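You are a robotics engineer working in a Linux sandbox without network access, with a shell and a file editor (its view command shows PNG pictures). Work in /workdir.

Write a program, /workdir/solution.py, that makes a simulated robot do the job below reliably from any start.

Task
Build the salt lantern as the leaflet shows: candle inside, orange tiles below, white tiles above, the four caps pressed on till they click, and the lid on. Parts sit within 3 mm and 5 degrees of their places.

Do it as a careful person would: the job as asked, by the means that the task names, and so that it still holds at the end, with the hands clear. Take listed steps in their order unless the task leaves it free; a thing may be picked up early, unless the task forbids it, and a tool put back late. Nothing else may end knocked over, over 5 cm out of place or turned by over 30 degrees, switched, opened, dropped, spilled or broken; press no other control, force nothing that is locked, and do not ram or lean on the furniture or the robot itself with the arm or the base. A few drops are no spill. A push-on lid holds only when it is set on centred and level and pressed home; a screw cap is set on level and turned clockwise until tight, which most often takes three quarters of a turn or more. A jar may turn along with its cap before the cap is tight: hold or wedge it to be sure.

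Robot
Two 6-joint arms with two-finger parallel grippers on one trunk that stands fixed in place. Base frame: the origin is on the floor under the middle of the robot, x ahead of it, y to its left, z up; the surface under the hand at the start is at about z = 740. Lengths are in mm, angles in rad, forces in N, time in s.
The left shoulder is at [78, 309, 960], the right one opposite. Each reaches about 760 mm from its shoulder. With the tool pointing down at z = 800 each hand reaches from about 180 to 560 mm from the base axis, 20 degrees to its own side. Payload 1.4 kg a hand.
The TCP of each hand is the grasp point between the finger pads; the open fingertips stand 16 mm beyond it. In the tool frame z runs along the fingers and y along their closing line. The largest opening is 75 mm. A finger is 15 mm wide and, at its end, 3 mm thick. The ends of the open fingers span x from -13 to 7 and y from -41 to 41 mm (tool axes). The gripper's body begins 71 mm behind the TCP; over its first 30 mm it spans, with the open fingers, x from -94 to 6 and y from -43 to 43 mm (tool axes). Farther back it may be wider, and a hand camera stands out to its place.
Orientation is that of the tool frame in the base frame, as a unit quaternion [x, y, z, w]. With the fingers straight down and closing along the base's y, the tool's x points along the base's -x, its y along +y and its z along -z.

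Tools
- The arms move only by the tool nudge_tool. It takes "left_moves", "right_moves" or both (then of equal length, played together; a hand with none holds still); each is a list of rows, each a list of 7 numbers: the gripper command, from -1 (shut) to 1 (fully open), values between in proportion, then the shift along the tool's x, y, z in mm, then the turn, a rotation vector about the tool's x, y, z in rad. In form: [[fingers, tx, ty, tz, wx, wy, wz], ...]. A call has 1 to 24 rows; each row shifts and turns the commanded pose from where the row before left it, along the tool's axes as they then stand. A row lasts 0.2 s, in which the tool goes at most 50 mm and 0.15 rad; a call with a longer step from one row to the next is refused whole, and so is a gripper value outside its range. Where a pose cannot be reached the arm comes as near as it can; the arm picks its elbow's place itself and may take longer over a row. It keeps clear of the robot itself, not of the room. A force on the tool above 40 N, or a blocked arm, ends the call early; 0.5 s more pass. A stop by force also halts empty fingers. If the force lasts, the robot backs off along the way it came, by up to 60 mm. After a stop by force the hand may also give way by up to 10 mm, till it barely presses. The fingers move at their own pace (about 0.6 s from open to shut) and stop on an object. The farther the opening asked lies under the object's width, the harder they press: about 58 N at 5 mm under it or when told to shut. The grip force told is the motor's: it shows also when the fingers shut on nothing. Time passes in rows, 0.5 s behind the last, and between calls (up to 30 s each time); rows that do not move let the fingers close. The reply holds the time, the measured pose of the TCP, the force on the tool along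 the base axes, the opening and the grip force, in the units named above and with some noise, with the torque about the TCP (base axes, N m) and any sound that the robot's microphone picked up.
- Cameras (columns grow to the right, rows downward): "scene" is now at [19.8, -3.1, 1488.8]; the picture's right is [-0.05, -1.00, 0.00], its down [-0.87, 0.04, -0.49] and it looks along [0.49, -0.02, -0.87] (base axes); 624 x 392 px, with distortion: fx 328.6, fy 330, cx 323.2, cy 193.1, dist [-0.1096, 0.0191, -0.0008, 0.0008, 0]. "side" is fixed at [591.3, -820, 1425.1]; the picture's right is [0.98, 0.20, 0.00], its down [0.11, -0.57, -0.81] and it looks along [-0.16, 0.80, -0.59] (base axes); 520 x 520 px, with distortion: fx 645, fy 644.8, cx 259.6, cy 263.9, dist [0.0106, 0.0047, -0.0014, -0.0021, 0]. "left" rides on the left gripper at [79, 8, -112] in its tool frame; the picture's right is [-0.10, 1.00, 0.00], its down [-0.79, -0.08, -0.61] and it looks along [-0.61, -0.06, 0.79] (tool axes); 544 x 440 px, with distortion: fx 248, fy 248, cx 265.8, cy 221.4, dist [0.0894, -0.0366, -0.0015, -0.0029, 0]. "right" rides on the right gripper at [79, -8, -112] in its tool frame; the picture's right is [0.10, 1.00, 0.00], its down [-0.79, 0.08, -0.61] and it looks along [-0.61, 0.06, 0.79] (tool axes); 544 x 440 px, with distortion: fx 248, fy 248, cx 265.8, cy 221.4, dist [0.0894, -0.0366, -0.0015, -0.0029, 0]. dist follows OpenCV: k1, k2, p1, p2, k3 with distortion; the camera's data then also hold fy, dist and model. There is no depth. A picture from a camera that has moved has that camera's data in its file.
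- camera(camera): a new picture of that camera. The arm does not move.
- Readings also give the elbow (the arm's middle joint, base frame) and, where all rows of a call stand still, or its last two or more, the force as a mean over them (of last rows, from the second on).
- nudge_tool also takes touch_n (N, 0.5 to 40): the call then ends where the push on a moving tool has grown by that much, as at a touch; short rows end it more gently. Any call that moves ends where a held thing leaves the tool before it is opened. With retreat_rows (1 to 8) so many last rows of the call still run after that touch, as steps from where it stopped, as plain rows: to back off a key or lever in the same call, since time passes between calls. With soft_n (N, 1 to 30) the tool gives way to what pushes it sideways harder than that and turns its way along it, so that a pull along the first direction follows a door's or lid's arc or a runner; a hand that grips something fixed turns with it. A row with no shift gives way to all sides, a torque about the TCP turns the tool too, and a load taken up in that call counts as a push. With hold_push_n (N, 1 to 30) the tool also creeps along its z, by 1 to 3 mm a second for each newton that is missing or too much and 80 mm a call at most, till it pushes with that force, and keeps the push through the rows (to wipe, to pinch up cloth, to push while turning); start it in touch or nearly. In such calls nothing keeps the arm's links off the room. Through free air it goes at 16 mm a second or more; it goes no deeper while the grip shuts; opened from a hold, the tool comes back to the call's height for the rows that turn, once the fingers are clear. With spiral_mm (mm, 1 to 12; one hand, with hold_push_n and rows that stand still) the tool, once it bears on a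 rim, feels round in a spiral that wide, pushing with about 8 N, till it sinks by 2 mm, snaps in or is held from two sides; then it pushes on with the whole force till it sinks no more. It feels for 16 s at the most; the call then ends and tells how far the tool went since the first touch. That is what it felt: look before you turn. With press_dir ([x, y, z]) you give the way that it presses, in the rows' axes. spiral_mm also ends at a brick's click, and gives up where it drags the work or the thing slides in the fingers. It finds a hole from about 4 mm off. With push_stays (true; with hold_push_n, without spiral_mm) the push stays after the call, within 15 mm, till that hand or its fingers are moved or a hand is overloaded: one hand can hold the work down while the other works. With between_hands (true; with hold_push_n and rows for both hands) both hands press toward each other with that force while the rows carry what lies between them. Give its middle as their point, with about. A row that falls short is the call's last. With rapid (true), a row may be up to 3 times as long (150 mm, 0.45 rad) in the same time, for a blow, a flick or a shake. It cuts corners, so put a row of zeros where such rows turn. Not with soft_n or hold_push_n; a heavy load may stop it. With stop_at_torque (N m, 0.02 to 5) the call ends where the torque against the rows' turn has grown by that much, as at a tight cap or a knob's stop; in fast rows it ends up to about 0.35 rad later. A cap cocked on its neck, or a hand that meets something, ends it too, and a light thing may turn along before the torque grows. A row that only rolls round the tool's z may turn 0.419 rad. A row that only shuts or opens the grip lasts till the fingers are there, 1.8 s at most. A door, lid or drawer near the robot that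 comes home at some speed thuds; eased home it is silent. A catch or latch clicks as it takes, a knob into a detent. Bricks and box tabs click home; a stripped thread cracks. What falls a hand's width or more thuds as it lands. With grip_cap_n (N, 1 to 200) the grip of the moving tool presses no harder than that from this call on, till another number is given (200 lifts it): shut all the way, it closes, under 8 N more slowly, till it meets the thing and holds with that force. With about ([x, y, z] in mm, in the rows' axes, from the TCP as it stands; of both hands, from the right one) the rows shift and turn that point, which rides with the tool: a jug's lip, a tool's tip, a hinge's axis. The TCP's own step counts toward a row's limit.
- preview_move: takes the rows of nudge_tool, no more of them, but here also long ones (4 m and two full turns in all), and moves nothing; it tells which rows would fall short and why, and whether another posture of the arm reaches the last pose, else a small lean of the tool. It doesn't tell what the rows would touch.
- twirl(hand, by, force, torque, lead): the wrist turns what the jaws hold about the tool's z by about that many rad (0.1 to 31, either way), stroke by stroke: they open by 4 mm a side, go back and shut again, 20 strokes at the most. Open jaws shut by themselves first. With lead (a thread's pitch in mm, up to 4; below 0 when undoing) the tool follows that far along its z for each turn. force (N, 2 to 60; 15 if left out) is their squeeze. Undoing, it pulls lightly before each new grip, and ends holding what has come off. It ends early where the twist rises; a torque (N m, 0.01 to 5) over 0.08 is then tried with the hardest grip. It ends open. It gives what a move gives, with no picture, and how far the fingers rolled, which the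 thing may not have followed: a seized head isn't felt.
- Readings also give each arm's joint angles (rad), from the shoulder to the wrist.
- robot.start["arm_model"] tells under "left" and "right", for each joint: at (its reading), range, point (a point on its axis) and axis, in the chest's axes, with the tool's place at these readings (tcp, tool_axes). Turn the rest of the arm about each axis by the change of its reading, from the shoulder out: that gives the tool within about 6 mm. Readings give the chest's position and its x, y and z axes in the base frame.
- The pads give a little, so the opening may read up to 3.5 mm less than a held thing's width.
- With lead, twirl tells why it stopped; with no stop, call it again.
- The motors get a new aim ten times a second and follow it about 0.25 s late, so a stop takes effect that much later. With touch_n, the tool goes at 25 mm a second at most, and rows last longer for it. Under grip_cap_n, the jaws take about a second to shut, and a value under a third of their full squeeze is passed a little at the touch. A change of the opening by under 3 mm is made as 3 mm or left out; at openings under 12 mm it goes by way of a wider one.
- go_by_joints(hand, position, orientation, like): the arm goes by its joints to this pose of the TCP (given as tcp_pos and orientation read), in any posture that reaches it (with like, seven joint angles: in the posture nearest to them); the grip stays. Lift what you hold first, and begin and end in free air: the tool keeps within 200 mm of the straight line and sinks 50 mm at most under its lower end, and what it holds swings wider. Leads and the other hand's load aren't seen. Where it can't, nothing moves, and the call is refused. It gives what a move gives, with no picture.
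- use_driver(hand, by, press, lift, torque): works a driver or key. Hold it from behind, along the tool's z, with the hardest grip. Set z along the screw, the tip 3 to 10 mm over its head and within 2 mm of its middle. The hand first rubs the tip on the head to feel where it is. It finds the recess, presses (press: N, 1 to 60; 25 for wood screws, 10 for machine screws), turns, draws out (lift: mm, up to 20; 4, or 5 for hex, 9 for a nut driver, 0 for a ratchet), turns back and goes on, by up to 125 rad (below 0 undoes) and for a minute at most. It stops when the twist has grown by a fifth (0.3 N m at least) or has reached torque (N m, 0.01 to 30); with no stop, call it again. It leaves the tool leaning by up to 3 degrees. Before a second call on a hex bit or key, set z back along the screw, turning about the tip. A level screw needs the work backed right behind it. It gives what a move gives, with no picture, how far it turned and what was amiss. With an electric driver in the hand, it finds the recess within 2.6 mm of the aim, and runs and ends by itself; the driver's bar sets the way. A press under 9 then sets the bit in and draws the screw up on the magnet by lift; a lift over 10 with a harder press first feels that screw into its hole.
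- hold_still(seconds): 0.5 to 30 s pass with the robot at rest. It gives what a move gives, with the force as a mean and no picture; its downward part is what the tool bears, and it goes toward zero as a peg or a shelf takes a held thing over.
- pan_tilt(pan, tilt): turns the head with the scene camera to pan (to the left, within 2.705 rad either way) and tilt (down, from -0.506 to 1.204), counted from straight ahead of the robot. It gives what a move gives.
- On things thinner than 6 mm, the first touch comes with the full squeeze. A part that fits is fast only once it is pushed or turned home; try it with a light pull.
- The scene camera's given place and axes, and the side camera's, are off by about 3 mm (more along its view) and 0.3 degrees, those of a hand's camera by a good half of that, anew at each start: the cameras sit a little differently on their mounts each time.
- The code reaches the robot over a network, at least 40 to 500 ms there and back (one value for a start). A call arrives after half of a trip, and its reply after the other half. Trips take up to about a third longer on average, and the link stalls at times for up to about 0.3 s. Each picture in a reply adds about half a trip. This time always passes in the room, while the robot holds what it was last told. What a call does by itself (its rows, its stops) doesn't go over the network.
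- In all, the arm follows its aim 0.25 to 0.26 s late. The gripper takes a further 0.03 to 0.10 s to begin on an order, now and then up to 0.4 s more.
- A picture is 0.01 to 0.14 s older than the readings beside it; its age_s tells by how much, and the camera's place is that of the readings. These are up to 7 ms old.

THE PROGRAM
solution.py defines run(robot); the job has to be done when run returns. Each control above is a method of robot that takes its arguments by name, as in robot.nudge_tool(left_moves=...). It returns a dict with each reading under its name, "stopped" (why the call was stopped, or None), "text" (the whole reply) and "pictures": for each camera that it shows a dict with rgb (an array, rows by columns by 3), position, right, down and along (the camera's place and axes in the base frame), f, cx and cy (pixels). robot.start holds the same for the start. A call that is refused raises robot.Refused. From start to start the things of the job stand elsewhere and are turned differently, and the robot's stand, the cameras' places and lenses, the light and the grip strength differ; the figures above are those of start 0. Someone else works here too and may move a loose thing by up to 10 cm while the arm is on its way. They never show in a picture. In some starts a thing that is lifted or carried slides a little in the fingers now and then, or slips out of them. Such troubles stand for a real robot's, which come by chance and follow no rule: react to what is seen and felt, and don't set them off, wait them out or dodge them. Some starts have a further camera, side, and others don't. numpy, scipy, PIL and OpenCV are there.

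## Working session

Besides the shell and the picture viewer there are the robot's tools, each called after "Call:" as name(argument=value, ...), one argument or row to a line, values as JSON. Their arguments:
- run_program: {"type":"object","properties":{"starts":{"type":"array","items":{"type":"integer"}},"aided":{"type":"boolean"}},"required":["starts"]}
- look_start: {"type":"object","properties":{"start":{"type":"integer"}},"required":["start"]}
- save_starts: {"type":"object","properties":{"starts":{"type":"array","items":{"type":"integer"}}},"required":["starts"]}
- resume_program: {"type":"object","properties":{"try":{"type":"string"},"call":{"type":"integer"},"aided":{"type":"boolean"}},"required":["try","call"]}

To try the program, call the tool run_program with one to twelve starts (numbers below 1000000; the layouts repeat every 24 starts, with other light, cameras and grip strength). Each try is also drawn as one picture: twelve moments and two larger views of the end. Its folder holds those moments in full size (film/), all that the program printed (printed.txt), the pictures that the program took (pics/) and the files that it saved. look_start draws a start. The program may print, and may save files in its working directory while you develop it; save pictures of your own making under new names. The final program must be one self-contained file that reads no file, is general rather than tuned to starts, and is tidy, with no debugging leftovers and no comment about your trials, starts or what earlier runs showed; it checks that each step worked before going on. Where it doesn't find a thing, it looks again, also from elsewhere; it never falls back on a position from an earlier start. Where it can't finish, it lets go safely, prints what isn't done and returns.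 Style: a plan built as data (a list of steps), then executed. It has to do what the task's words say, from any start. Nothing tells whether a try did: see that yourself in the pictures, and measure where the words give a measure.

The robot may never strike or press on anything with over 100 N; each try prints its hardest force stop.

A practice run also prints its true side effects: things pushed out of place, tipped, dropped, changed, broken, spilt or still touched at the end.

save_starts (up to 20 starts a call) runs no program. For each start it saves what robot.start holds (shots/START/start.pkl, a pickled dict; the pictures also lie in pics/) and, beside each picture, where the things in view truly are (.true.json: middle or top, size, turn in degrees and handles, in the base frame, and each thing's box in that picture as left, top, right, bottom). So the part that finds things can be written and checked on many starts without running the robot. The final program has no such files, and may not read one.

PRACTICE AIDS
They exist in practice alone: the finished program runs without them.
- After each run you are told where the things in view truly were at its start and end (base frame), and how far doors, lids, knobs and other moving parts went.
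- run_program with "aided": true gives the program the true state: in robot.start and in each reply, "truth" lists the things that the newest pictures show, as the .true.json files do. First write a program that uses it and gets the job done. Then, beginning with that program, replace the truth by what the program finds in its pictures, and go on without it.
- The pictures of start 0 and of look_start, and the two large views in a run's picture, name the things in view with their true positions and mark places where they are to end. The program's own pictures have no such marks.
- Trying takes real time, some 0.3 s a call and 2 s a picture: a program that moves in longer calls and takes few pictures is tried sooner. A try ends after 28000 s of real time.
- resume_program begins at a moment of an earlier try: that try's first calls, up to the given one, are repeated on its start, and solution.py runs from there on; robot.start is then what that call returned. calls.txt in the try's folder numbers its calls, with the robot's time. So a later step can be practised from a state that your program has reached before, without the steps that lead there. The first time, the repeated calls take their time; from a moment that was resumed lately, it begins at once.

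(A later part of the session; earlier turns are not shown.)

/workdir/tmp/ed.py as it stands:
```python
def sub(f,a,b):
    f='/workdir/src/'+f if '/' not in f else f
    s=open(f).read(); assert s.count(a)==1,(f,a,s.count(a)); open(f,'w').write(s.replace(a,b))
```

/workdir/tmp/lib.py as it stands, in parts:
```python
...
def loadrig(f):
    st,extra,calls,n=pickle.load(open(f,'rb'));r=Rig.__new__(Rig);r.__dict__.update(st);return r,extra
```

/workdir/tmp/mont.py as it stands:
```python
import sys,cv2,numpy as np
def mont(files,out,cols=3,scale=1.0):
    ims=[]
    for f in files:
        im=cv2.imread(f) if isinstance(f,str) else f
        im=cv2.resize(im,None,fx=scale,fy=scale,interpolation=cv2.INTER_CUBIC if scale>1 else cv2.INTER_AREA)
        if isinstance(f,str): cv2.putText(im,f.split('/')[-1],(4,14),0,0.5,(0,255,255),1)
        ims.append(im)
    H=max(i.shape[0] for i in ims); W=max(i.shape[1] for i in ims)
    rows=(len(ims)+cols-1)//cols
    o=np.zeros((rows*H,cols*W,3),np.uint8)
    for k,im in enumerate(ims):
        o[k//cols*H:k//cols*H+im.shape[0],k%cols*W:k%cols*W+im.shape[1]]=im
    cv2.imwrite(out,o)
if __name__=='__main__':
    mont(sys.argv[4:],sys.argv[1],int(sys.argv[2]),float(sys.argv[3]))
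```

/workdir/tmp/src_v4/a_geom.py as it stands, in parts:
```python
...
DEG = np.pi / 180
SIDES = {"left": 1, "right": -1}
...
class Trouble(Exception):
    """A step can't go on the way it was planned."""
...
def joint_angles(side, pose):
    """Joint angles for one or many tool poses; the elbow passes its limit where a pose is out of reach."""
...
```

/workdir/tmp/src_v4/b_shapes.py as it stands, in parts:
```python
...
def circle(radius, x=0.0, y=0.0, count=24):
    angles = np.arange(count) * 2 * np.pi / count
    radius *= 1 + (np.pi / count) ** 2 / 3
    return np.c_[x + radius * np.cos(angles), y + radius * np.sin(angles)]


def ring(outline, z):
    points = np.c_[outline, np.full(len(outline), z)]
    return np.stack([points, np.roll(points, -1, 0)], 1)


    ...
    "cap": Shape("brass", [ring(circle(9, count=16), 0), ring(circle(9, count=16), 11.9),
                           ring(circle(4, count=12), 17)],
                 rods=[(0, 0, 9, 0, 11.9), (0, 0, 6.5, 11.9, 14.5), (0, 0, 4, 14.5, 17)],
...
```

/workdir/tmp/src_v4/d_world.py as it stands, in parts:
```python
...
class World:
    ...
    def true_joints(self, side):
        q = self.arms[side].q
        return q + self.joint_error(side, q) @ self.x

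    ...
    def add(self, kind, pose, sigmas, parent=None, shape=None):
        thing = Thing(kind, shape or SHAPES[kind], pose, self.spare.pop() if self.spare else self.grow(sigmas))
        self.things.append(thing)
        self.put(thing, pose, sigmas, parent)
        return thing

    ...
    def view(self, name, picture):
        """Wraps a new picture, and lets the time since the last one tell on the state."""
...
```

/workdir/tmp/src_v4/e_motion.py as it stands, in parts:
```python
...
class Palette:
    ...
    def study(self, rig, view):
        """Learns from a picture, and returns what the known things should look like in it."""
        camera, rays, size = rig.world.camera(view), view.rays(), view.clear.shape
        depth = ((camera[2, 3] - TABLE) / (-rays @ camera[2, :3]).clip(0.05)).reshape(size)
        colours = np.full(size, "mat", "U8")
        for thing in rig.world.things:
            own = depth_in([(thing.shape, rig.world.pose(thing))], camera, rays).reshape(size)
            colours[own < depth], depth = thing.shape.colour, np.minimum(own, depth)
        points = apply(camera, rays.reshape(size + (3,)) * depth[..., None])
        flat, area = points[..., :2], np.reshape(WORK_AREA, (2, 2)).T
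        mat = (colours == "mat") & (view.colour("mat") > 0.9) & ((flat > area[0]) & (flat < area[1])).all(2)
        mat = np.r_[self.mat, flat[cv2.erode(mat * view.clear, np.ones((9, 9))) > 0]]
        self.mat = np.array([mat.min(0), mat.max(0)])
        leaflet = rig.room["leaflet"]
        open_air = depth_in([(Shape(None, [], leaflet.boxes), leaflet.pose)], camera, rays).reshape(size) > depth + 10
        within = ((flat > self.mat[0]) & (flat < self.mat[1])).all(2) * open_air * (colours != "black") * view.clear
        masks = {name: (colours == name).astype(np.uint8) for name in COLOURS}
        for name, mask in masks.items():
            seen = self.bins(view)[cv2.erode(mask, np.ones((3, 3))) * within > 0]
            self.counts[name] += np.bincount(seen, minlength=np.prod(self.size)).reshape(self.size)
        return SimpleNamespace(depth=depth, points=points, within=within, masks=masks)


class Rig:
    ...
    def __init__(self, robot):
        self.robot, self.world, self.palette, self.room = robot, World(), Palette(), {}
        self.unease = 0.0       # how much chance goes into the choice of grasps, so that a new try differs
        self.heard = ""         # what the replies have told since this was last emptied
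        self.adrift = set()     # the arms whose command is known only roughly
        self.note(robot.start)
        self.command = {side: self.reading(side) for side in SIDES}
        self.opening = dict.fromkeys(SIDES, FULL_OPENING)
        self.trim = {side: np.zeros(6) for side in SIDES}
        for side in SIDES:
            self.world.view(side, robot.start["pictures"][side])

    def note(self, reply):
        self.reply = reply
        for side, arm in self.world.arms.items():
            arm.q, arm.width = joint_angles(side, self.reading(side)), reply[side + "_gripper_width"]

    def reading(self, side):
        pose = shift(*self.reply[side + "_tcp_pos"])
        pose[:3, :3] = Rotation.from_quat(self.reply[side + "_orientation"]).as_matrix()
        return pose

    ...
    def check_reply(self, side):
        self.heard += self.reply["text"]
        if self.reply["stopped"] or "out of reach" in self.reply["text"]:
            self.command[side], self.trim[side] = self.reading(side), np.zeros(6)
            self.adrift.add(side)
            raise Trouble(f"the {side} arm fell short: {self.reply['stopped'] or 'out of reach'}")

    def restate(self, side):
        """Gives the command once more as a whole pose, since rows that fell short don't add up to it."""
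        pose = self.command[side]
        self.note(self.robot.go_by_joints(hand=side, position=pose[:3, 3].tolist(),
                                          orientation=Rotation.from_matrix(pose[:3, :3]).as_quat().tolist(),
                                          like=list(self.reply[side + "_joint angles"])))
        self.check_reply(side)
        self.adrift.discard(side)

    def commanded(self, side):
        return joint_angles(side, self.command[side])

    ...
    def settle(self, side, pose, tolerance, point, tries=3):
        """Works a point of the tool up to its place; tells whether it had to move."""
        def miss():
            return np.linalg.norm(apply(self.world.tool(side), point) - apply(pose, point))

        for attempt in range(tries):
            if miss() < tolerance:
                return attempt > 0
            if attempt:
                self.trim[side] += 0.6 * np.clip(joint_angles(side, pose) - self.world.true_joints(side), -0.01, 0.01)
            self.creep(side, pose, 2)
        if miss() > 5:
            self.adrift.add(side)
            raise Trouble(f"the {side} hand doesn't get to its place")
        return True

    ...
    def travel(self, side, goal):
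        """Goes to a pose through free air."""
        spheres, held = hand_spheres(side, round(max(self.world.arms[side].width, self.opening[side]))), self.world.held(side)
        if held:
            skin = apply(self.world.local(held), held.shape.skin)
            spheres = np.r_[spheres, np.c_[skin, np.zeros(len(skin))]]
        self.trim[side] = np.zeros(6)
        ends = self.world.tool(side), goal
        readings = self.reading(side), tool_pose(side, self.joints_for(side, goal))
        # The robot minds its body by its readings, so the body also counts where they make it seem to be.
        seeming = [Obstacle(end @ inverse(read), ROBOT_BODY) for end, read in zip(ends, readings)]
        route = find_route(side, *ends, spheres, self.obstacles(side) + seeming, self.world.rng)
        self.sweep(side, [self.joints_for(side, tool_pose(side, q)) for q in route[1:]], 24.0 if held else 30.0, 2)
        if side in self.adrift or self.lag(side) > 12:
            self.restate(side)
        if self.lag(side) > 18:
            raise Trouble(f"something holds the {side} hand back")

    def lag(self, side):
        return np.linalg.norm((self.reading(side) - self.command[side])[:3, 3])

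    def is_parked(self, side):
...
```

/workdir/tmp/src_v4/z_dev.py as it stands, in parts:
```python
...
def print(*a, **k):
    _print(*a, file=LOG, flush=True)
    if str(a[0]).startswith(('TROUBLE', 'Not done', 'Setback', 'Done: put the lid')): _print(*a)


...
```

```bash
cd /workdir && sed -n 803,853p runs/023_start112/log.txt | cut -c1-170; n=$(grep -n "doesn't get" runs/023_start113/log.txt | head -1 | cut -d: -f1); sed -n $((n-22)),$((n+3))p runs/023_start113/log.txt | cut -c1-170
```

```text
== take cap [214.6 -115.2 748.5] left tilt 50 head -135 w18 cost 7.9 pinch [0.0 0.0 4.9] -> [470.4 -161.0 891.2] tilt 50 head -77 move 20 t=1860
    v280 left ok [ 3.33  1.49 -1.55] 
      cap steady fit 0.75/41 (3.7:1.3 s1.9) d[0.0 -0.0 0.0 -0.0 0.0 -0.0] 
    c864 creep err [-3.8 1.0 0.3]  F [0.1 -0.2 0.1] 
    v281 left ok [ 0.03  0.82 -0.63] 
      cap steady fit 0.69/42 (2.8:1.5 s2.5) d[-0.0 -0.0 0.0 -0.0 0.0 0.0] 
    c866 creep err [-3.9 0.2 -0.7]  F [1.0 0.3 0.0] 
    c867 creep err [-2.3 0.5 -0.7]  F [0.7 -0.9 0.4] 
    c868 creep err [-1.3 1.4 -0.8]  F [-1.8 1.2 -0.6] 
    v282 left ok [-0.69 -1.54  0.1 ] 
      cap steady fit 0.70/41 (2.6:1.5 s1.8) d[0.0 -0.0 0.0 -0.0 0.0 -0.0] 
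    c870 grip 0 -> 16.8, tool moved [1.3 -1.3 1.3]
    v283 left ok [-0.6  -0.42 -0.24] 
      cap(held) steady fit 0.60/21 (1.2:1.1 s2.6) d[0.1 0.0 0.8 -0.3 0.2 0.2] 
    c872 creep err [-1.5 1.9 -4.3] miss [-39.4 -259.2 -132.2 0.3 0.9 -58.4] F [1.2 -0.9 -1.3] 
    v284 left ok [-0.44  0.61 -0.98] 
      cap(held) steady fit 0.98/22 (2.3:0.1 s0.8) d[-0.5 -0.1 0.0 -0.3 -0.0 0.2] 
    v285 left ok [0.84 0.01 0.03] 
      cap(held) steady fit 0.98/23 (2.4:0.1 s0.8) d[-0.0 0.0 -0.0 -0.1 -0.0 0.1] 
    c877 creep err [-4.1 1.4 -1.2] miss [-1.3 -4.2 12.8 0.1 -0.1 -0.1] F [-1.3 0.8 -1.2] 
    v286 left ok [ 1.62  1.38 -0.73] 
      cap(held) steady fit 0.88/23 (2.2:0.2 s0.3) d[0.0 0.0 -0.0 0.0 0.0 -0.0] 
    c879 creep err [-3.3 1.8 0.1] miss [-1.6 -3.4 14.1 0.1 -0.1 -0.0] F [2.0 -1.9 -0.6] 
    c880 creep err [-3.3 2.6 -4.1] miss [-2.5 -3.4 9.8 -0.2 0.2 0.0] F [2.0 -0.6 -0.2] 
    c881 creep err [-3.2 2.1 -2.9] miss [-2.1 -3.4 11.0 -0.3 0.2 -0.1] F [-0.4 0.9 -0.4] 
    c882 creep err [-1.5 0.5 3.1] miss [-0.2 -1.4 8.8 0.6 -0.8 -0.2] F [-0.1 0.3 2.7] (0, 0, -1.5)
    c883 creep err [-3.3 2.4 -2.3] miss [-2.3 -3.4 11.7 -0.0 0.2 -0.1] F [-0.7 -0.7 0.4] 
    v287 left ok [-0.18  0.27 -0.08] pos0.58
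      cap(held) steady fit 0.90/23 (2.3:0.2 s0.1) d[0.0 0.0 -0.0 -0.0 -0.0 0.0] 
    c885 creep err [-3.4 2.4 -4.0] miss [-2.4 -3.6 10.0 -0.2 0.3 -0.0] F [1.1 -0.7 -0.7] 
    c886 creep err [-2.7 1.2 -4.4] miss [-1.1 -2.9 9.6 -0.2 -0.0 -0.3] F [0.0 -0.3 -0.7] 
    c887 creep err [-2.4 2.8 -4.6] miss [-2.9 -2.6 9.3 -0.3 0.4 -0.1] F [0.1 0.6 0.8] 
   give_up at call 887 the left hand doesn't get to its place
    c888 grip 0 -> 16.8, tool moved [0.0 0.0 0.0]
    c889 creep err [-3.4 3.8 -11.4] miss [-6.8 -6.4 12.8 -1.4 1.3 0.4] F [4.2 -4.1 -0.3] 
    v288 left ok [-1.17 -1.31 -0.75] 
      cap(held) steady fit 0.98/23 (2.4:0.1 s0.2) d[0.0 0.0 -0.0 -0.0 -0.0 0.0] 
   RESTATE left True [-3.7 1.0 0.7]
    v289 left ok [ 0.64  0.77 -2.04] rac0.54 ora0.53 bas0.39 fra0.52
      cap(held) steady fit 0.94/23 (2.3:0.2 s0.4) d[-0.1 -0.0 0.0 -0.0 0.1 0.0] 
    c895 creep err [-0.3 0.1 -0.6] miss [-0.0 -0.4 4.4 -0.3 0.1 -0.1] F [-0.5 0.0 -0.6] 
    v290 left ok [ 3.09 -0.01 -0.62] ora0.53 bas0.53
      cap(held) steady fit 1.00/23 (2.5:0.0 s0.9) d[0.0 -0.0 0.0 -0.0 0.1 -0.0] 
    c897 creep err [0.5 -1.9 1.8] miss [1.5 1.4 -0.2 0.2 -0.4 -0.2] F [-0.3 -0.5 0.6] 
    c898 grip 36 -> 35.8, tool moved [0.2 0.1 -0.0]
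    c899 creep err [-1.6 -0.3 -4.3]  F [1.5 -1.4 -0.2] 
    v291 left ok [-0.44  1.35 -1.64] rac0.54 whi0.53 ora0.36 bas0.41
      cap steady fit 0.68/41 (3.5:1.6 s1.7) d[-2.4 -1.6 -0.0 -0.0 0.0 0.0] 
    c902 grip 36 -> 35.8, tool moved [0.6 0.1 0.3]
    c903 creep err [-0.1 0.6 -2.5]  F [1.8 -1.2 -0.3] 
Setback: the left hand doesn't get to its place.
    c574 creep err [-0.3 -1.0 -1.4] miss [-0.5 -1.1 4.1 -0.4 0.5 -0.1] F [1.0 -0.1 0.1] (0, 0, -1.5)
    c575 creep err [0.2 0.1 3.5] miss [0.3 0.2 1.5 0.1 -0.2 -0.1] F [-1.1 0.3 0.4] 
    c576 creep err [0.5 -0.2 1.3] miss [0.4 -0.1 0.3 0.1 0.1 -0.2] F [-0.7 0.2 6.6] (0, 0, -6)
    c577 creep err [-0.0 -1.4 0.2] miss [-0.0 -1.5 -0.8 -0.3 0.1 -0.2] F [-0.5 -0.2 9.8] (0, 0, -11)
    c578 creep err [0.1 -1.8 -0.5] miss [-0.0 -1.9 -1.5 -0.2 0.3 -0.2] F [0.7 0.9 13.0] (0, 0, -15)
   !! None ['heard: snap']
    c579 creep err [-0.6 -2.2 -2.1] miss [-0.8 -2.4 -3.1 -0.6 0.6 -0.1] F [-0.1 0.3 19.8] (0, 0, -19)
    c580 creep err [1.2 -1.0 -0.0] miss [1.2 -1.0 -0.0 -0.0 -0.0 0.1] F [-1.4 -0.2 0.2] (0, 0, -2)
    c581 grip 36 -> 36.0, tool moved [-0.1 0.2 0.0]
    c582 creep err [1.5 -1.2 0.4]  F [4.3 0.9 0.1] 
    v167 right ok [-0.07  0.12 -0.09] 
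      cap steady fit 0.89/39 (4.1:0.6 s0.7) d[0.3 -0.1 0.1 -0.1 0.0 -0.0] 
## state at call 584 cap
== take cap [579.1 -505.7 748.3] right tilt 30 head -15 w18 cost 5.0 pinch [0.0 -0.0 4.5] -> [488.6 -199.8 891.4] tilt 30 head 74 move 20 t=1154
    v168 right ok [0.74 2.36 0.52] 
      cap steady fit 0.65/41 (3.0:1.7 s1.2) d[-0.1 0.1 -0.0 0.0 -0.0 0.1] 
    c588 creep err [3.7 -2.3 -0.6]  F [-0.2 -0.1 0.7] 
    v169 right ok [-0.44 -1.18  0.57] 
      cap steady fit 0.74/39 (3.7:1.2 s1.5) d[-0.0 0.0 0.0 0.0 -0.0 -0.2] 
    c590 creep err [3.4 -2.2 -1.0]  F [0.2 -0.9 -1.5] 
    c591 creep err [5.2 -2.0 2.1]  F [0.3 0.3 0.0] 
    c592 creep err [4.1 -2.3 2.5]  F [3.7 -1.8 -1.1] 
   give_up at call 592 the right hand doesn't get to its place
    c593 grip 36 -> 36.0, tool moved [-0.1 0.6 -0.5]
    c594 creep err [3.8 -1.9 1.5]  F [4.7 -1.4 -1.0] 
Setback: the right hand doesn't get to its place.
```

```bash
cd /workdir && n=$(grep -n "doesn't get" runs/023_start113/log.txt | head -1 | cut -d: -f1); sed -n $((n+3)),$((n+20))p runs/023_start113/log.txt | cut -c1-170; cat > tmp/t32.py <<'E'
from lib import *
for run in sys.argv[1:]:
  print(run)
  for f in sorted(glob.glob('/workdir/runs/%s/s*.pkl'%run),key=lambda f:int(f.split('/')[-1][1:-4])):
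    r,_=loadrig(f)
    print(f[-8:],*['%s %s dq %s'%(h[0],(r.reading(h)-r.command[h])[:3,3].round(1),((joint_angles(h,r.reading(h))-r.commanded(h))/DEG).round(1)) for h in SIDES])
E
cd tmp; python3 -B t32.py 023_start113
```

```text
Setback: the right hand doesn't get to its place.
## state at call 595 cap
== take cap [579.1 -505.8 748.3] right tilt 40 head 0 w18 cost 5.9 pinch [0.0 0.0 4.8] -> [488.6 -199.8 891.4] tilt 40 head -1 move 21 t=1175
   RESTATE right True [3.2 -1.1 -3.7]
    v170 right ok [-0.07  1.19 -0.1 ] 
      cap steady fit 0.79/39 (3.6:1.1 s1.1) d[0.1 0.1 -0.0 -0.0 -0.0 -0.1] 
    c600 creep err [-0.8 0.2 -0.2]  F [0.6 -0.2 0.8] 
    v171 right ok [-0.38 -0.15  1.43] 
      cap steady fit 0.72/39 (2.9:1.3 s2.6) d[0.0 0.0 0.0 0.0 -0.0 -0.0] 
    c602 creep err [-0.2 0.1 -0.1]  F [0.4 0.6 -0.3] 
    v172 right ok [-0.11 -0.52 -0.19] 
      cap steady fit 0.79/39 (3.2:1.1 s1.4) d[0.0 0.0 -0.0 -0.0 -0.0 0.0] 
    c604 grip 0 -> 16.8, tool moved [-0.1 0.0 -0.2]
    v173 right ok [ 0.13 -0.09  0.23] 
      cap(held) steady fit 0.68/19 (1.3:0.8 s0.4) d[0.0 0.1 -0.1 -0.1 -0.1 0.2] 
    c606 creep err [-0.1 2.0 -3.3] miss [303.7 93.5 -131.0 -0.5 -0.1 0.9] F [2.5 -2.0 -1.8] 
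    v174 right ok [-0.07  0.22  0.04] 
      cap(held) steady fit 0.95/21 (2.3:0.1 s0.9) d[0.0 -0.2 -0.1 -0.3 -0.2 0.2] 
023_start113
s019.pkl l [ 1.7 -0.8 -0.3] dq [ 0.2  0.3 -0.2 -0.1 -0.2 -0. ] r [ 3.3 -1.  -0.1] dq [ 0.1  0.4 -0.5 -0.1 -0.5 -0.2]
s024.pkl l [-2.1 -0.4 -5.4] dq [ 0.1  0.2  0.8 -0.5  0.2  0.1] r [ 3.3 -1.  -0.1] dq [ 0.1  0.4 -0.5 -0.1 -0.5 -0.2]
s088.pkl l [-2.2  1.2 -3.7] dq [ 0.2  0.1  0.5 -0.1  0.3  0.1] r [ 3.3 -1.  -0.1] dq [ 0.1  0.4 -0.5 -0.1 -0.5 -0.2]
s122.pkl l [ 0.4  0.8 -0.6] dq [-0.2  0.   0.1 -0.2 -0.  -0. ] r [ 0.3  0.1 -2.9] dq [ 0.1  0.4  0.4 -0.5  0.2 -0. ]
s149.pkl l [ 0.4  0.8 -0.6] dq [-0.2  0.   0.1 -0.2 -0.  -0. ] r [-1.4 -0.5 -3.7] dq [ 0.1  0.2  0.4 -0.3  0.2 -0.1]
s173.pkl l [ 0.4  0.8 -0.6] dq [-0.2  0.   0.1 -0.2 -0.  -0. ] r [-0.8 -0.1 -3.3] dq [ 0.1  0.1  0.5 -0.4  0.2  0.2]
s203.pkl l [ 0.4 -0.1 -6.4] dq [ 0.1  1.1 -0.6  0.4  0.4  0.4] r [ 1.9 -0.5 -1.3] dq [ 0.2  0.2  0.1 -0.4 -0.1 -0.3]
s234.pkl l [ 0.3 -0.4 -0.5] dq [ 0.2 -0.2  0.3 -0.4  0.2  0.3] r [ 0.2 -0.6 -3.2] dq [-0.   0.6  0.1 -0.3  0.2 -0. ]
s253.pkl l [ 0.3 -0.4 -0.5] dq [ 0.2 -0.2  0.3 -0.4  0.2  0.3] r [-0.9 -1.1 -3.1] dq [-0.   0.4  0.2  0.   0.4 -0.1]
s284.pkl l [ 0.2 -0.4 -0.5] dq [ 0.2 -0.3  0.3 -0.4  0.2  0.2] r [-0.1 -1.7 -3.8] dq [-0.   0.5  0.1 -0.1  0.4 -0.1]
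s308.pkl l [ 0.2 -0.4 -0.5] dq [ 0.2 -0.3  0.3 -0.4  0.2  0.2] r [ 0.2 -2.2 -3.8] dq [-0.2  0.5  0.2 -0.4  0.2 -0.2]
s343.pkl l [ 2.4 -1.1  0.2] dq [ 0.3  0.2 -0.3 -0.2 -0.3 -0. ] r [ 0.7 -0.7 -1. ] dq [-0.2  0.4 -0.3  0.3 -0.   0.1]
s364.pkl l [ 2.4 -1.1  0.2] dq [ 0.3  0.2 -0.3 -0.2 -0.3 -0. ] r [ 0.6 -1.1 -3.5] dq [-0.2  0.7 -0.1 -0.1  0.1 -0.1]
s388.pkl l [ 2.3 -1.1  0.2] dq [ 0.2  0.1 -0.3 -0.2 -0.3 -0. ] r [-0.1 -2.  -4.8] dq [-0.1  0.4  0.5 -0.4  0.3 -0.1]
s417.pkl l [ 2.3 -1.1  0.2] dq [ 0.2  0.  -0.2 -0.2 -0.3 -0. ] r [ 0.9 -1.8 -5.4] dq [-0.3  0.9 -0.2  0.1 -0.1 -0.5]
s460.pkl l [ 2.3 -1.1  0.2] dq [ 0.2  0.  -0.2 -0.2 -0.3 -0. ] r [ 1.4 -2.9 -4. ] dq [-0.5  0.6  0.2 -0.2 -0.  -0.5]
s487.pkl l [ 2.3 -1.1  0.2] dq [ 0.2  0.  -0.2 -0.2 -0.3 -0. ] r [ 1.2 -2.3 -4.5] dq [-0.4  0.6  0.3 -0.6 -0.1 -0.4]
s510.pkl l [ 2.3 -1.1  0.2] dq [ 0.2  0.  -0.2 -0.2 -0.3 -0. ] r [ 1.8 -1.7 -5.4] dq [-0.4  0.3  0.9 -1.  -0.2 -0.5]
s551.pkl l [-1.  -2.4 -2.3] dq [ 0.3 -0.5  0.9 -0.6 -0.3 -0.1] r [ 2.  -1.4 -3.3] dq [-0.2  1.1 -0.7  0.3  0.1 -0.7]
s584.pkl l [-1.  -2.4 -2.2] dq [ 0.3 -0.5  0.9 -0.6 -0.3 -0.1] r [ 2.2 -2.9 -3.5] dq [-0.4  0.4  0.1 -0.3  0.1 -0.4]
s595.pkl l [-1.  -2.4 -2.2] dq [ 0.3 -0.5  0.9 -0.6 -0.3 -0.1] r [ 2.8 -2.2 -5.7] dq [-0.2  1.8 -2.1  0.8 -0.3 -0. ]
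s622.pkl l [-1.  -2.4 -2.2] dq [ 0.3 -0.5  0.9 -0.6 -0.3 -0.1] r [-0.6 -0.4 -3.6] dq [ 0.1  0.5 -0.1  0.2  0.4  0.1]
s649.pkl l [-1.  -2.4 -2.2] dq [ 0.3 -0.5  0.9 -0.6 -0.3 -0.1] r [ 0.  -0.4 -3.7] dq [-0.   0.5  0.2 -0.2  0.   0.1]
s679.pkl l [-1.  -2.4 -2.2] dq [ 0.3 -0.5  0.9 -0.6 -0.3 -0.1] r [-0.8 -1.5 -2.6] dq [-0.3  0.6 -0.1  0.3 -0.  -0.2]
```

```bash
cd /workdir && sed -n 585,596p runs/023_start113/calls.txt | cut -c1-400; grep -c "joints allow" runs/023_start113/calls.txt; grep -n "joints allow" -r old tmp/*.txt 2>/dev/null | head -3 | cut -c1-400
```

```text
585 1160.4 s nudge_tool
586 1160.6 s camera
587 1162.3 s nudge_tool
588 1164.3 s nudge_tool
589 1164.5 s camera
590 1166.8 s nudge_tool
591 1168.7 s nudge_tool
592 1170.6 s nudge_tool
593 1171.7 s nudge_tool
594 1173.3 s nudge_tool
595 1174.8 s nudge_tool
596 1178.1 s nudge_tool
0
old/k.py:47:        ex=[l for l in r['text'].split('\n') if not l.startswith(('left_','right_','chest','head','clock','taken')) and 'joints allow' not in l]
```

```bash
cd /workdir && cat tmp/ed.py; cat > tmp/e40.py <<'E'
from ed import sub
sub('e_motion.py','''        self.adrift = set()     # the arms whose command is known only roughly
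''','')
sub('e_motion.py','''np.zeros(6)
            self.adrift.add(side)
''','''np.zeros(6)
''')
sub('e_motion.py','''        """Gives the command once more as a whole pose, since rows that fell short don't add up to it."""
        pose = self.command[side]
        self.note(self.robot.go_by_joints(hand=side, position=pose[:3, 3].tolist(),
                                          orientation=Rotation.from_matrix(pose[:3, :3]).as_quat().tolist(),
                                          like=list(self.reply[side + "_joint angles"])))
        self.check_reply(side)
        self.adrift.discard(side)
''','''        """Gives the command once more as a whole pose, since many rows don't quite add up to it."""
        pose = self.command[side]
        with contextlib.suppress(self.robot.Refused):
            self.note(self.robot.go_by_joints(hand=side, position=pose[:3, 3].tolist(),
                                              orientation=Rotation.from_matrix(pose[:3, :3]).as_quat().tolist(),
                                              like=list(self.reply[side + "_joint angles"])))
            self.check_reply(side)
''')
sub('e_motion.py','''        if miss() > 5:
            self.adrift.add(side)
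''','''        if miss() > 5:
''')
sub('e_motion.py','''                self.trim[side] += 0.6 * np.clip(joint_angles(side, pose) - self.world.true_joints(side), -0.01, 0.01)
''','''                behind = joint_angles(side, pose) - self.world.true_joints(side)
                self.trim[side] += behind * min(0.6, 0.01 / abs(behind).max())
''')
sub('e_motion.py','''        if side in self.adrift or self.lag(side) > 12:
            self.restate(side)
        if self.lag(side) > 18:
            raise Trouble(f"something holds the {side} hand back")

    def lag(self, side):
        return np.linalg.norm((self.reading(side) - self.command[side])[:3, 3])
''','''        self.restate(side)
        if np.linalg.norm((self.reading(side) - self.command[side])[:3, 3]) > 18:
            raise Trouble(f"something holds the {side} hand back")
''')
sub('e_motion.py','''        within = ((flat > self.mat[0]) & (flat < self.mat[1])).all(2) * open_air * (colours != "black") * view.clear
''','''        on_mat = ((flat > self.mat[0] + 22) & (flat < self.mat[1] - 22)).all(2)
        within = on_mat * open_air * (colours != "black") * view.clear
''')
sub('b_shapes.py','''                           ring(circle(4, count=12), 17)],''','''                           ring(circle(4, count=12), 17), ring(circle(3.7, count=12), 0)],''')
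E
cd tmp && python3 e40.py; grep -n adrift ../src/*.py; cat ../src/c_vision.py | sed -n 1,200p
```

```text
def sub(f,a,b):
    f='/workdir/src/'+f if '/' not in f else f
    s=open(f).read(); assert s.count(a)==1,(f,a,s.count(a)); open(f,'w').write(s.replace(a,b))
../src/z_dev.py:154:dev_wrap(Rig, 'restate', None, lambda r, s: print('   RESTATE', s, s in r.adrift, fm((r.reading(s) - r.command[s])[:3, 3])))


# ---------------------------------------------------------------- pictures

# Ranges of brightness, blueness and greenness (logarithms), counted from the mat's own.
COLOURS = {
    "mat": [((-9, 9), (-0.18, 9), (-9, 9))],
    "slate": [((-1.4, 0.1), (-0.58, -0.2), (-9, 9))],
    "wood": [((-0.2, 0.8), (-1.3, -0.55), (-0.04, 0.1))],
    "walnut": [((-2.5, 0.15), (-1.7, -0.55), (-0.2, 0.01))],
    "brass": [((-2.5, 0.6), (-9, -0.4), (0.015, 9)), ((0.3, 9), (-9, -0.3), (-9, 9))],
    "white": [((-0.15, 9), (-0.85, -0.25), (-9, 9))],
    "orange": [((-1.5, 0.5), (-9, -0.95), (-9, 0.04))],
}
COLOUR_SOFTNESS = (0.25, 0.12, 0.04)
DIRECTIONS = 8


class View:
    """One picture, with its lens and what can be read from its pixels."""

    def __init__(self, name, picture):
        self.name, self.rgb = name, picture["rgb"]
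        u, _, vt = np.linalg.svd(np.array([picture[k] for k in ("right", "down", "along")]).T)
        self.given = shift(*picture["position"])
        self.given[:3, :3] = u @ vt
        self.focal = np.array([picture["f"], picture.get("fy", picture["f"])], float)
        self.middle = np.array([picture["cx"], picture["cy"]], float)
        self.lens = np.array(picture.get("dist", np.zeros(5)), float)
        self.size = np.array(self.rgb.shape[1::-1])
        self.smooth = cv2.GaussianBlur(self.rgb.astype(np.float32), (0, 0), 0.7)
        self.clear = np.zeros(self.rgb.shape[:2], np.uint8)
        self.clear[4:-4, 4:-4] = 1
        grain = abs(self.smooth[:, 2:] - self.smooth[:, :-2])[::3, ::3] / 2
        self.grain = float(np.median(np.linalg.norm(grain, axis=2)))
        self.tones, self.maps = None, {}

    def project(self, points):
        """Pixels of points that are given in the camera's axes."""
        flat = np.clip(points[..., :2] / np.maximum(points[..., 2:], 1), -1.6, 1.6)
        x, y = flat[..., 0], flat[..., 1]
        r = np.minimum(x * x + y * y, 2.2)
        k1, k2, p1, p2, k3 = self.lens
        gain = 1 + r * (k1 + r * (k2 + r * k3))
        return np.stack([x * gain + 2 * p1 * x * y + p2 * (r + 2 * x * x),
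                         y * gain + p1 * (r + 2 * y * y) + 2 * p2 * x * y], -1) * self.focal + self.middle

    def rays(self):
        """The unit ray of each pixel, row by row, in the camera's axes."""
        pixels = np.indices(self.clear.shape)[::-1].reshape(2, -1).T
        flat = cv2.undistortPoints(((pixels - self.middle) / self.focal)[:, None], np.eye(3), self.lens)[:, 0]
        return np.c_[flat, np.ones(len(flat))] / np.sqrt(1 + (flat ** 2).sum(1, keepdims=True))

    def pick(self, image, pixels):
        """Values of an image at pixels; those outside take the border's value."""
        index = np.clip(pixels + 0.5, 0, self.size - 1).astype(np.int32)
        return image[index[..., 1], index[..., 0]]

    def cover(self, points, margin, image=None):
        """Blanks out the convex hull of points in the camera's axes."""
        image = self.clear if image is None else image
        hull = cv2.convexHull(np.round(self.project(points)).astype(np.int32))
        cv2.fillConvexPoly(image, hull, 0)
        cv2.polylines(image, [hull], True, 0, 2 * margin + 1)

    def learn_mat(self, camera):
        """Takes the mat's colour from the pixels that look onto the table."""
        logs = np.log(self.smooth + 6)
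        tones = np.stack([logs.mean(2), logs[..., 2] - logs[..., 0],
                          logs[..., 1] - (logs[..., 0] + logs[..., 2]) / 2], -1)
        table = np.mgrid[200:700:8, -550:450:8, TABLE:TABLE + 1].reshape(3, -1).T
        pixels = self.project(apply(inverse(camera), table))
        seen = self.pick(tones, pixels[self.pick(self.clear, pixels) > 0])
        seen = seen if len(seen) > 200 else tones[::4, ::4].reshape(-1, 3)
        self.tones = tones - np.median(seen[seen[:, 1] > np.percentile(seen[:, 1], 92) - 0.07], 0)

    def colour(self, name):
        """Map of how well each pixel fits a colour, from 0 to 1."""
        if name not in self.maps:
            self.maps[name] = np.max([np.prod(
                [np.clip(0.5 + np.minimum(self.tones[..., i] - low, high - self.tones[..., i]) / soft, 0, 1)
                 for i, ((low, high), soft) in enumerate(zip(ranges, COLOUR_SOFTNESS))], 0)
                for ranges in COLOURS[name]], 0).astype(np.float32)
        return self.maps[name]

    def contrast(self, slope, brightness):
        """How surely a slope of colour is an edge, from 0 to 1."""
        return np.clip((slope - 2 * self.grain) / (1.5 + 2 * self.grain + 0.06 * brightness), 0, 1)

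    def edge_maps(self, radius):
        """For each direction, how much of an edge lies within a radius of each pixel."""
        if 0 not in self.maps:
            dx, dy = (cv2.Sobel(self.smooth, -1, i, 1 - i, scale=0.125) for i in (1, 0))
            xx, xy, yy = ((a * b).sum(2) for a, b in ((dx, dx), (dx, dy), (dy, dy)))
            strength = self.contrast(np.sqrt(xx + yy) * 0.7, self.smooth.mean(2)) * self.clear
            angles = (np.arange(DIRECTIONS) * np.pi / DIRECTIONS).astype(np.float32)
            self.maps[0] = [strength * ((xx * c * c + 2 * xy * c * s + yy * s * s) / (xx + yy + 1e-6)) ** 5
                            for c, s in zip(np.cos(angles), np.sin(angles))]
        if radius not in self.maps:
            disc = cv2.getStructuringElement(cv2.MORPH_ELLIPSE, (radius // 2 * 2 + 1,) * 2)
            near = [cv2.GaussianBlur(cv2.dilate(m.astype(np.float32), disc), (0, 0), 0.6 * radius)
                    for m in self.maps[0]]
            self.maps[radius] = np.array([m - 0.5 * cv2.blur(m, (12 + 4 * radius,) * 2) for m in near])
        return self.maps[radius]

    def nearest_edges(self, pixels, normals, reach):
        """Distance along each normal to the picture's best edge, and that edge's contrast."""
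        steps = np.arange(-reach - 1, reach + 1.01, 0.5)
        line = pixels[:, None] + normals[:, None] * steps[:, None]
        along = (normals[:, ::-1] * [1, -1])[:, None]
        colours = sum(cv2.remap(self.smooth, (line + along * k).astype(np.float32), None,
                                cv2.INTER_CUBIC, borderMode=cv2.BORDER_REPLICATE)
                      for k in (-1.2, 0, 1.2)) / 3
        slope = np.linalg.norm(colours[:, 2:] - colours[:, :-2], axis=2)
        before, peak, after = slope[:, :-2], slope[:, 1:-1], slope[:, 2:]
        contrast = self.contrast(peak, colours[:, 2:-2].mean(2)) * (peak > before) * (peak >= after)
        liking = (contrast + 0.002 * peak * (contrast > 0)) * np.exp(-(steps[2:-2] / reach) ** 2)
        best = np.arange(len(pixels)), liking.argmax(1)
        bend = np.minimum(before[best] - 2 * peak[best] + after[best], -1e-6)
        offset = steps[2:-2][best[1]] + np.clip(0.25 * (before[best] - after[best]) / bend, -0.5, 0.5)
        return offset, contrast[best]


def depth_in(scene, camera, points):
    """Distance from the camera to the first part on the way toward each point."""
    rays = points / np.linalg.norm(points, axis=1, keepdims=True)
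    depth = np.full(len(points), np.inf)
    for shape, pose in scene:
        local = inverse(pose) @ camera
        centre = apply(inverse(local), shape.centre)
        near = np.linalg.norm(np.cross(rays, centre), axis=1) < np.linalg.norm(shape.high - shape.low) / 2 + 1
        if near.any():
            depth[near] = np.minimum(depth[near], shape.depth(local[:3, 3], rays[near] @ local[:3, :3].T))
    return depth


def edge_samples(view, camera, models, scene, gap=3.5):
    """Points on the visible edges of models (shape, pose), with the scene in the way."""
    found = []
    for index, (shape, pose) in enumerate(models):
        edges = apply(pose, shape.edges_from(apply(inverse(pose), camera[:3, 3])))
        edges[..., 2] = np.maximum(edges[..., 2], TABLE + MAT)
        on_mat = edges[..., 2].max(1) < TABLE + MAT + 0.5
        edges = apply(inverse(camera), edges)
        ends = view.project(edges)
        counts = np.clip(np.round(np.linalg.norm(ends[:, 1] - ends[:, 0], axis=1) / gap), 1, 90).astype(int)
        edge = np.repeat(np.arange(len(edges)), counts)
        part = (np.arange(len(edge)) - (np.cumsum(counts) - counts)[edge] + 0.5) / counts[edge]
        runs = (edges[:, 1] - edges[:, 0])[edge]
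        found.append((np.full(len(edge), index), edge + 1000 * index,
                      edges[edge, 0] + runs * part[:, None], runs, on_mat[edge]))
    owner, edge, points, runs, on_mat = (np.concatenate(column) for column in zip(*found))
    pixels = view.project(points)
    keep = (points[:, 2] > 30) & (view.pick(view.clear, pixels) > 0)
    keep[keep] = depth_in(scene, camera, points[keep]) > np.linalg.norm(points[keep], axis=1)
    normals = (view.project(points + runs * 1e-3) - pixels)[:, ::-1] * [1, -1]
    normals /= np.linalg.norm(normals, axis=1, keepdims=True) + 1e-12

    kept = np.flatnonzero(keep)
    a, b = kept[cKDTree(pixels[kept]).query_pairs(4.5, output_type="ndarray")].T
    apart = pixels[a] - pixels[b]
    across = abs((apart * normals[a]).sum(1))
    crowded = ((edge[a] != edge[b]) & (abs((normals[a] * normals[b]).sum(1)) > 0.8) & (across > 0.6)
               & (across < 2.8) & (across > 0.35 * np.linalg.norm(apart, axis=1)))
    sharp = np.ones(len(keep), bool)
    sharp[a[crowded]] = sharp[b[crowded]] = False

    s = SimpleNamespace(owner=owner[keep], points=points[keep], pixels=pixels[keep],
                        normals=normals[keep], sharp=sharp[keep])
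    aside = np.c_[s.normals * 2.5 / view.focal * s.points[:, 2:], np.zeros(len(s.owner))]
    beside = np.zeros((2, len(s.owner)))
    for index, model in enumerate(models):
        own = s.owner == index
        beside[:, own] = [np.isfinite(depth_in([model], camera, (s.points + sign * aside)[own])) for sign in (1, -1)]
    s.inward, s.solid = beside[0] - beside[1], beside.max(0)
    _, which, counts = np.unique(edge[keep], return_inverse=True, return_counts=True)
    s.weight = np.where(on_mat[keep], 0.3, 1) * np.where(s.sharp, 1, 0.05) / (0.12 + 0.02 * counts[which])
    s.vote = np.where(s.sharp, 1, 0.4) * np.where(s.inward != 0, 1, 0.5) / np.maximum(counts[which], 8)
    return s


def hunt_edges(view, s, motion, rng):
    """Searches widely for the change of state (in standard deviations) that fits the edges best."""
    chosen = rng.permutation(len(s.owner))[:450]
    pixels, normals, motion = s.pixels[chosen], s.normals[chosen], motion[chosen]
    inward = 2.5 * normals * s.inward[chosen, None]
    direction = np.round(np.arctan2(normals[:, 1], normals[:, 0]) / np.pi * DIRECTIONS).astype(int) % DIRECTIONS
    flat = motion.reshape(-1, motion.shape[2])
    sizes, axes = np.linalg.eigh(flat.T @ flat / len(pixels))
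    sizes, axes = sizes[-14:].clip(1e-9), axes[:, -14:]
    flat = (flat @ axes).astype(np.float32)
    wander = np.sqrt(sizes.sum())
    radii = [r for r in (8, 5, 3, 2, 1) if r <= max(1, 0.6 * wander)]
    guesses = rng.normal(size=(int(np.clip(150 * wander, 300, 2500)), len(sizes))) * 1.2
    guesses[0] = 0
    for radius in np.repeat(radii + [1], 2):
        moved = pixels + (guesses.astype(np.float32) @ flat.T).reshape(len(guesses), -1, 2)
        index = np.clip(moved + 0.5, 0, view.size - 1).astype(np.int32)
        score = view.edge_maps(int(radius))[direction, index[..., 1], index[..., 0]].mean(1)
        score -= 0.5 * (view.pick(view.colour("mat"), moved + inward) * s.solid[chosen]).mean(1)
```

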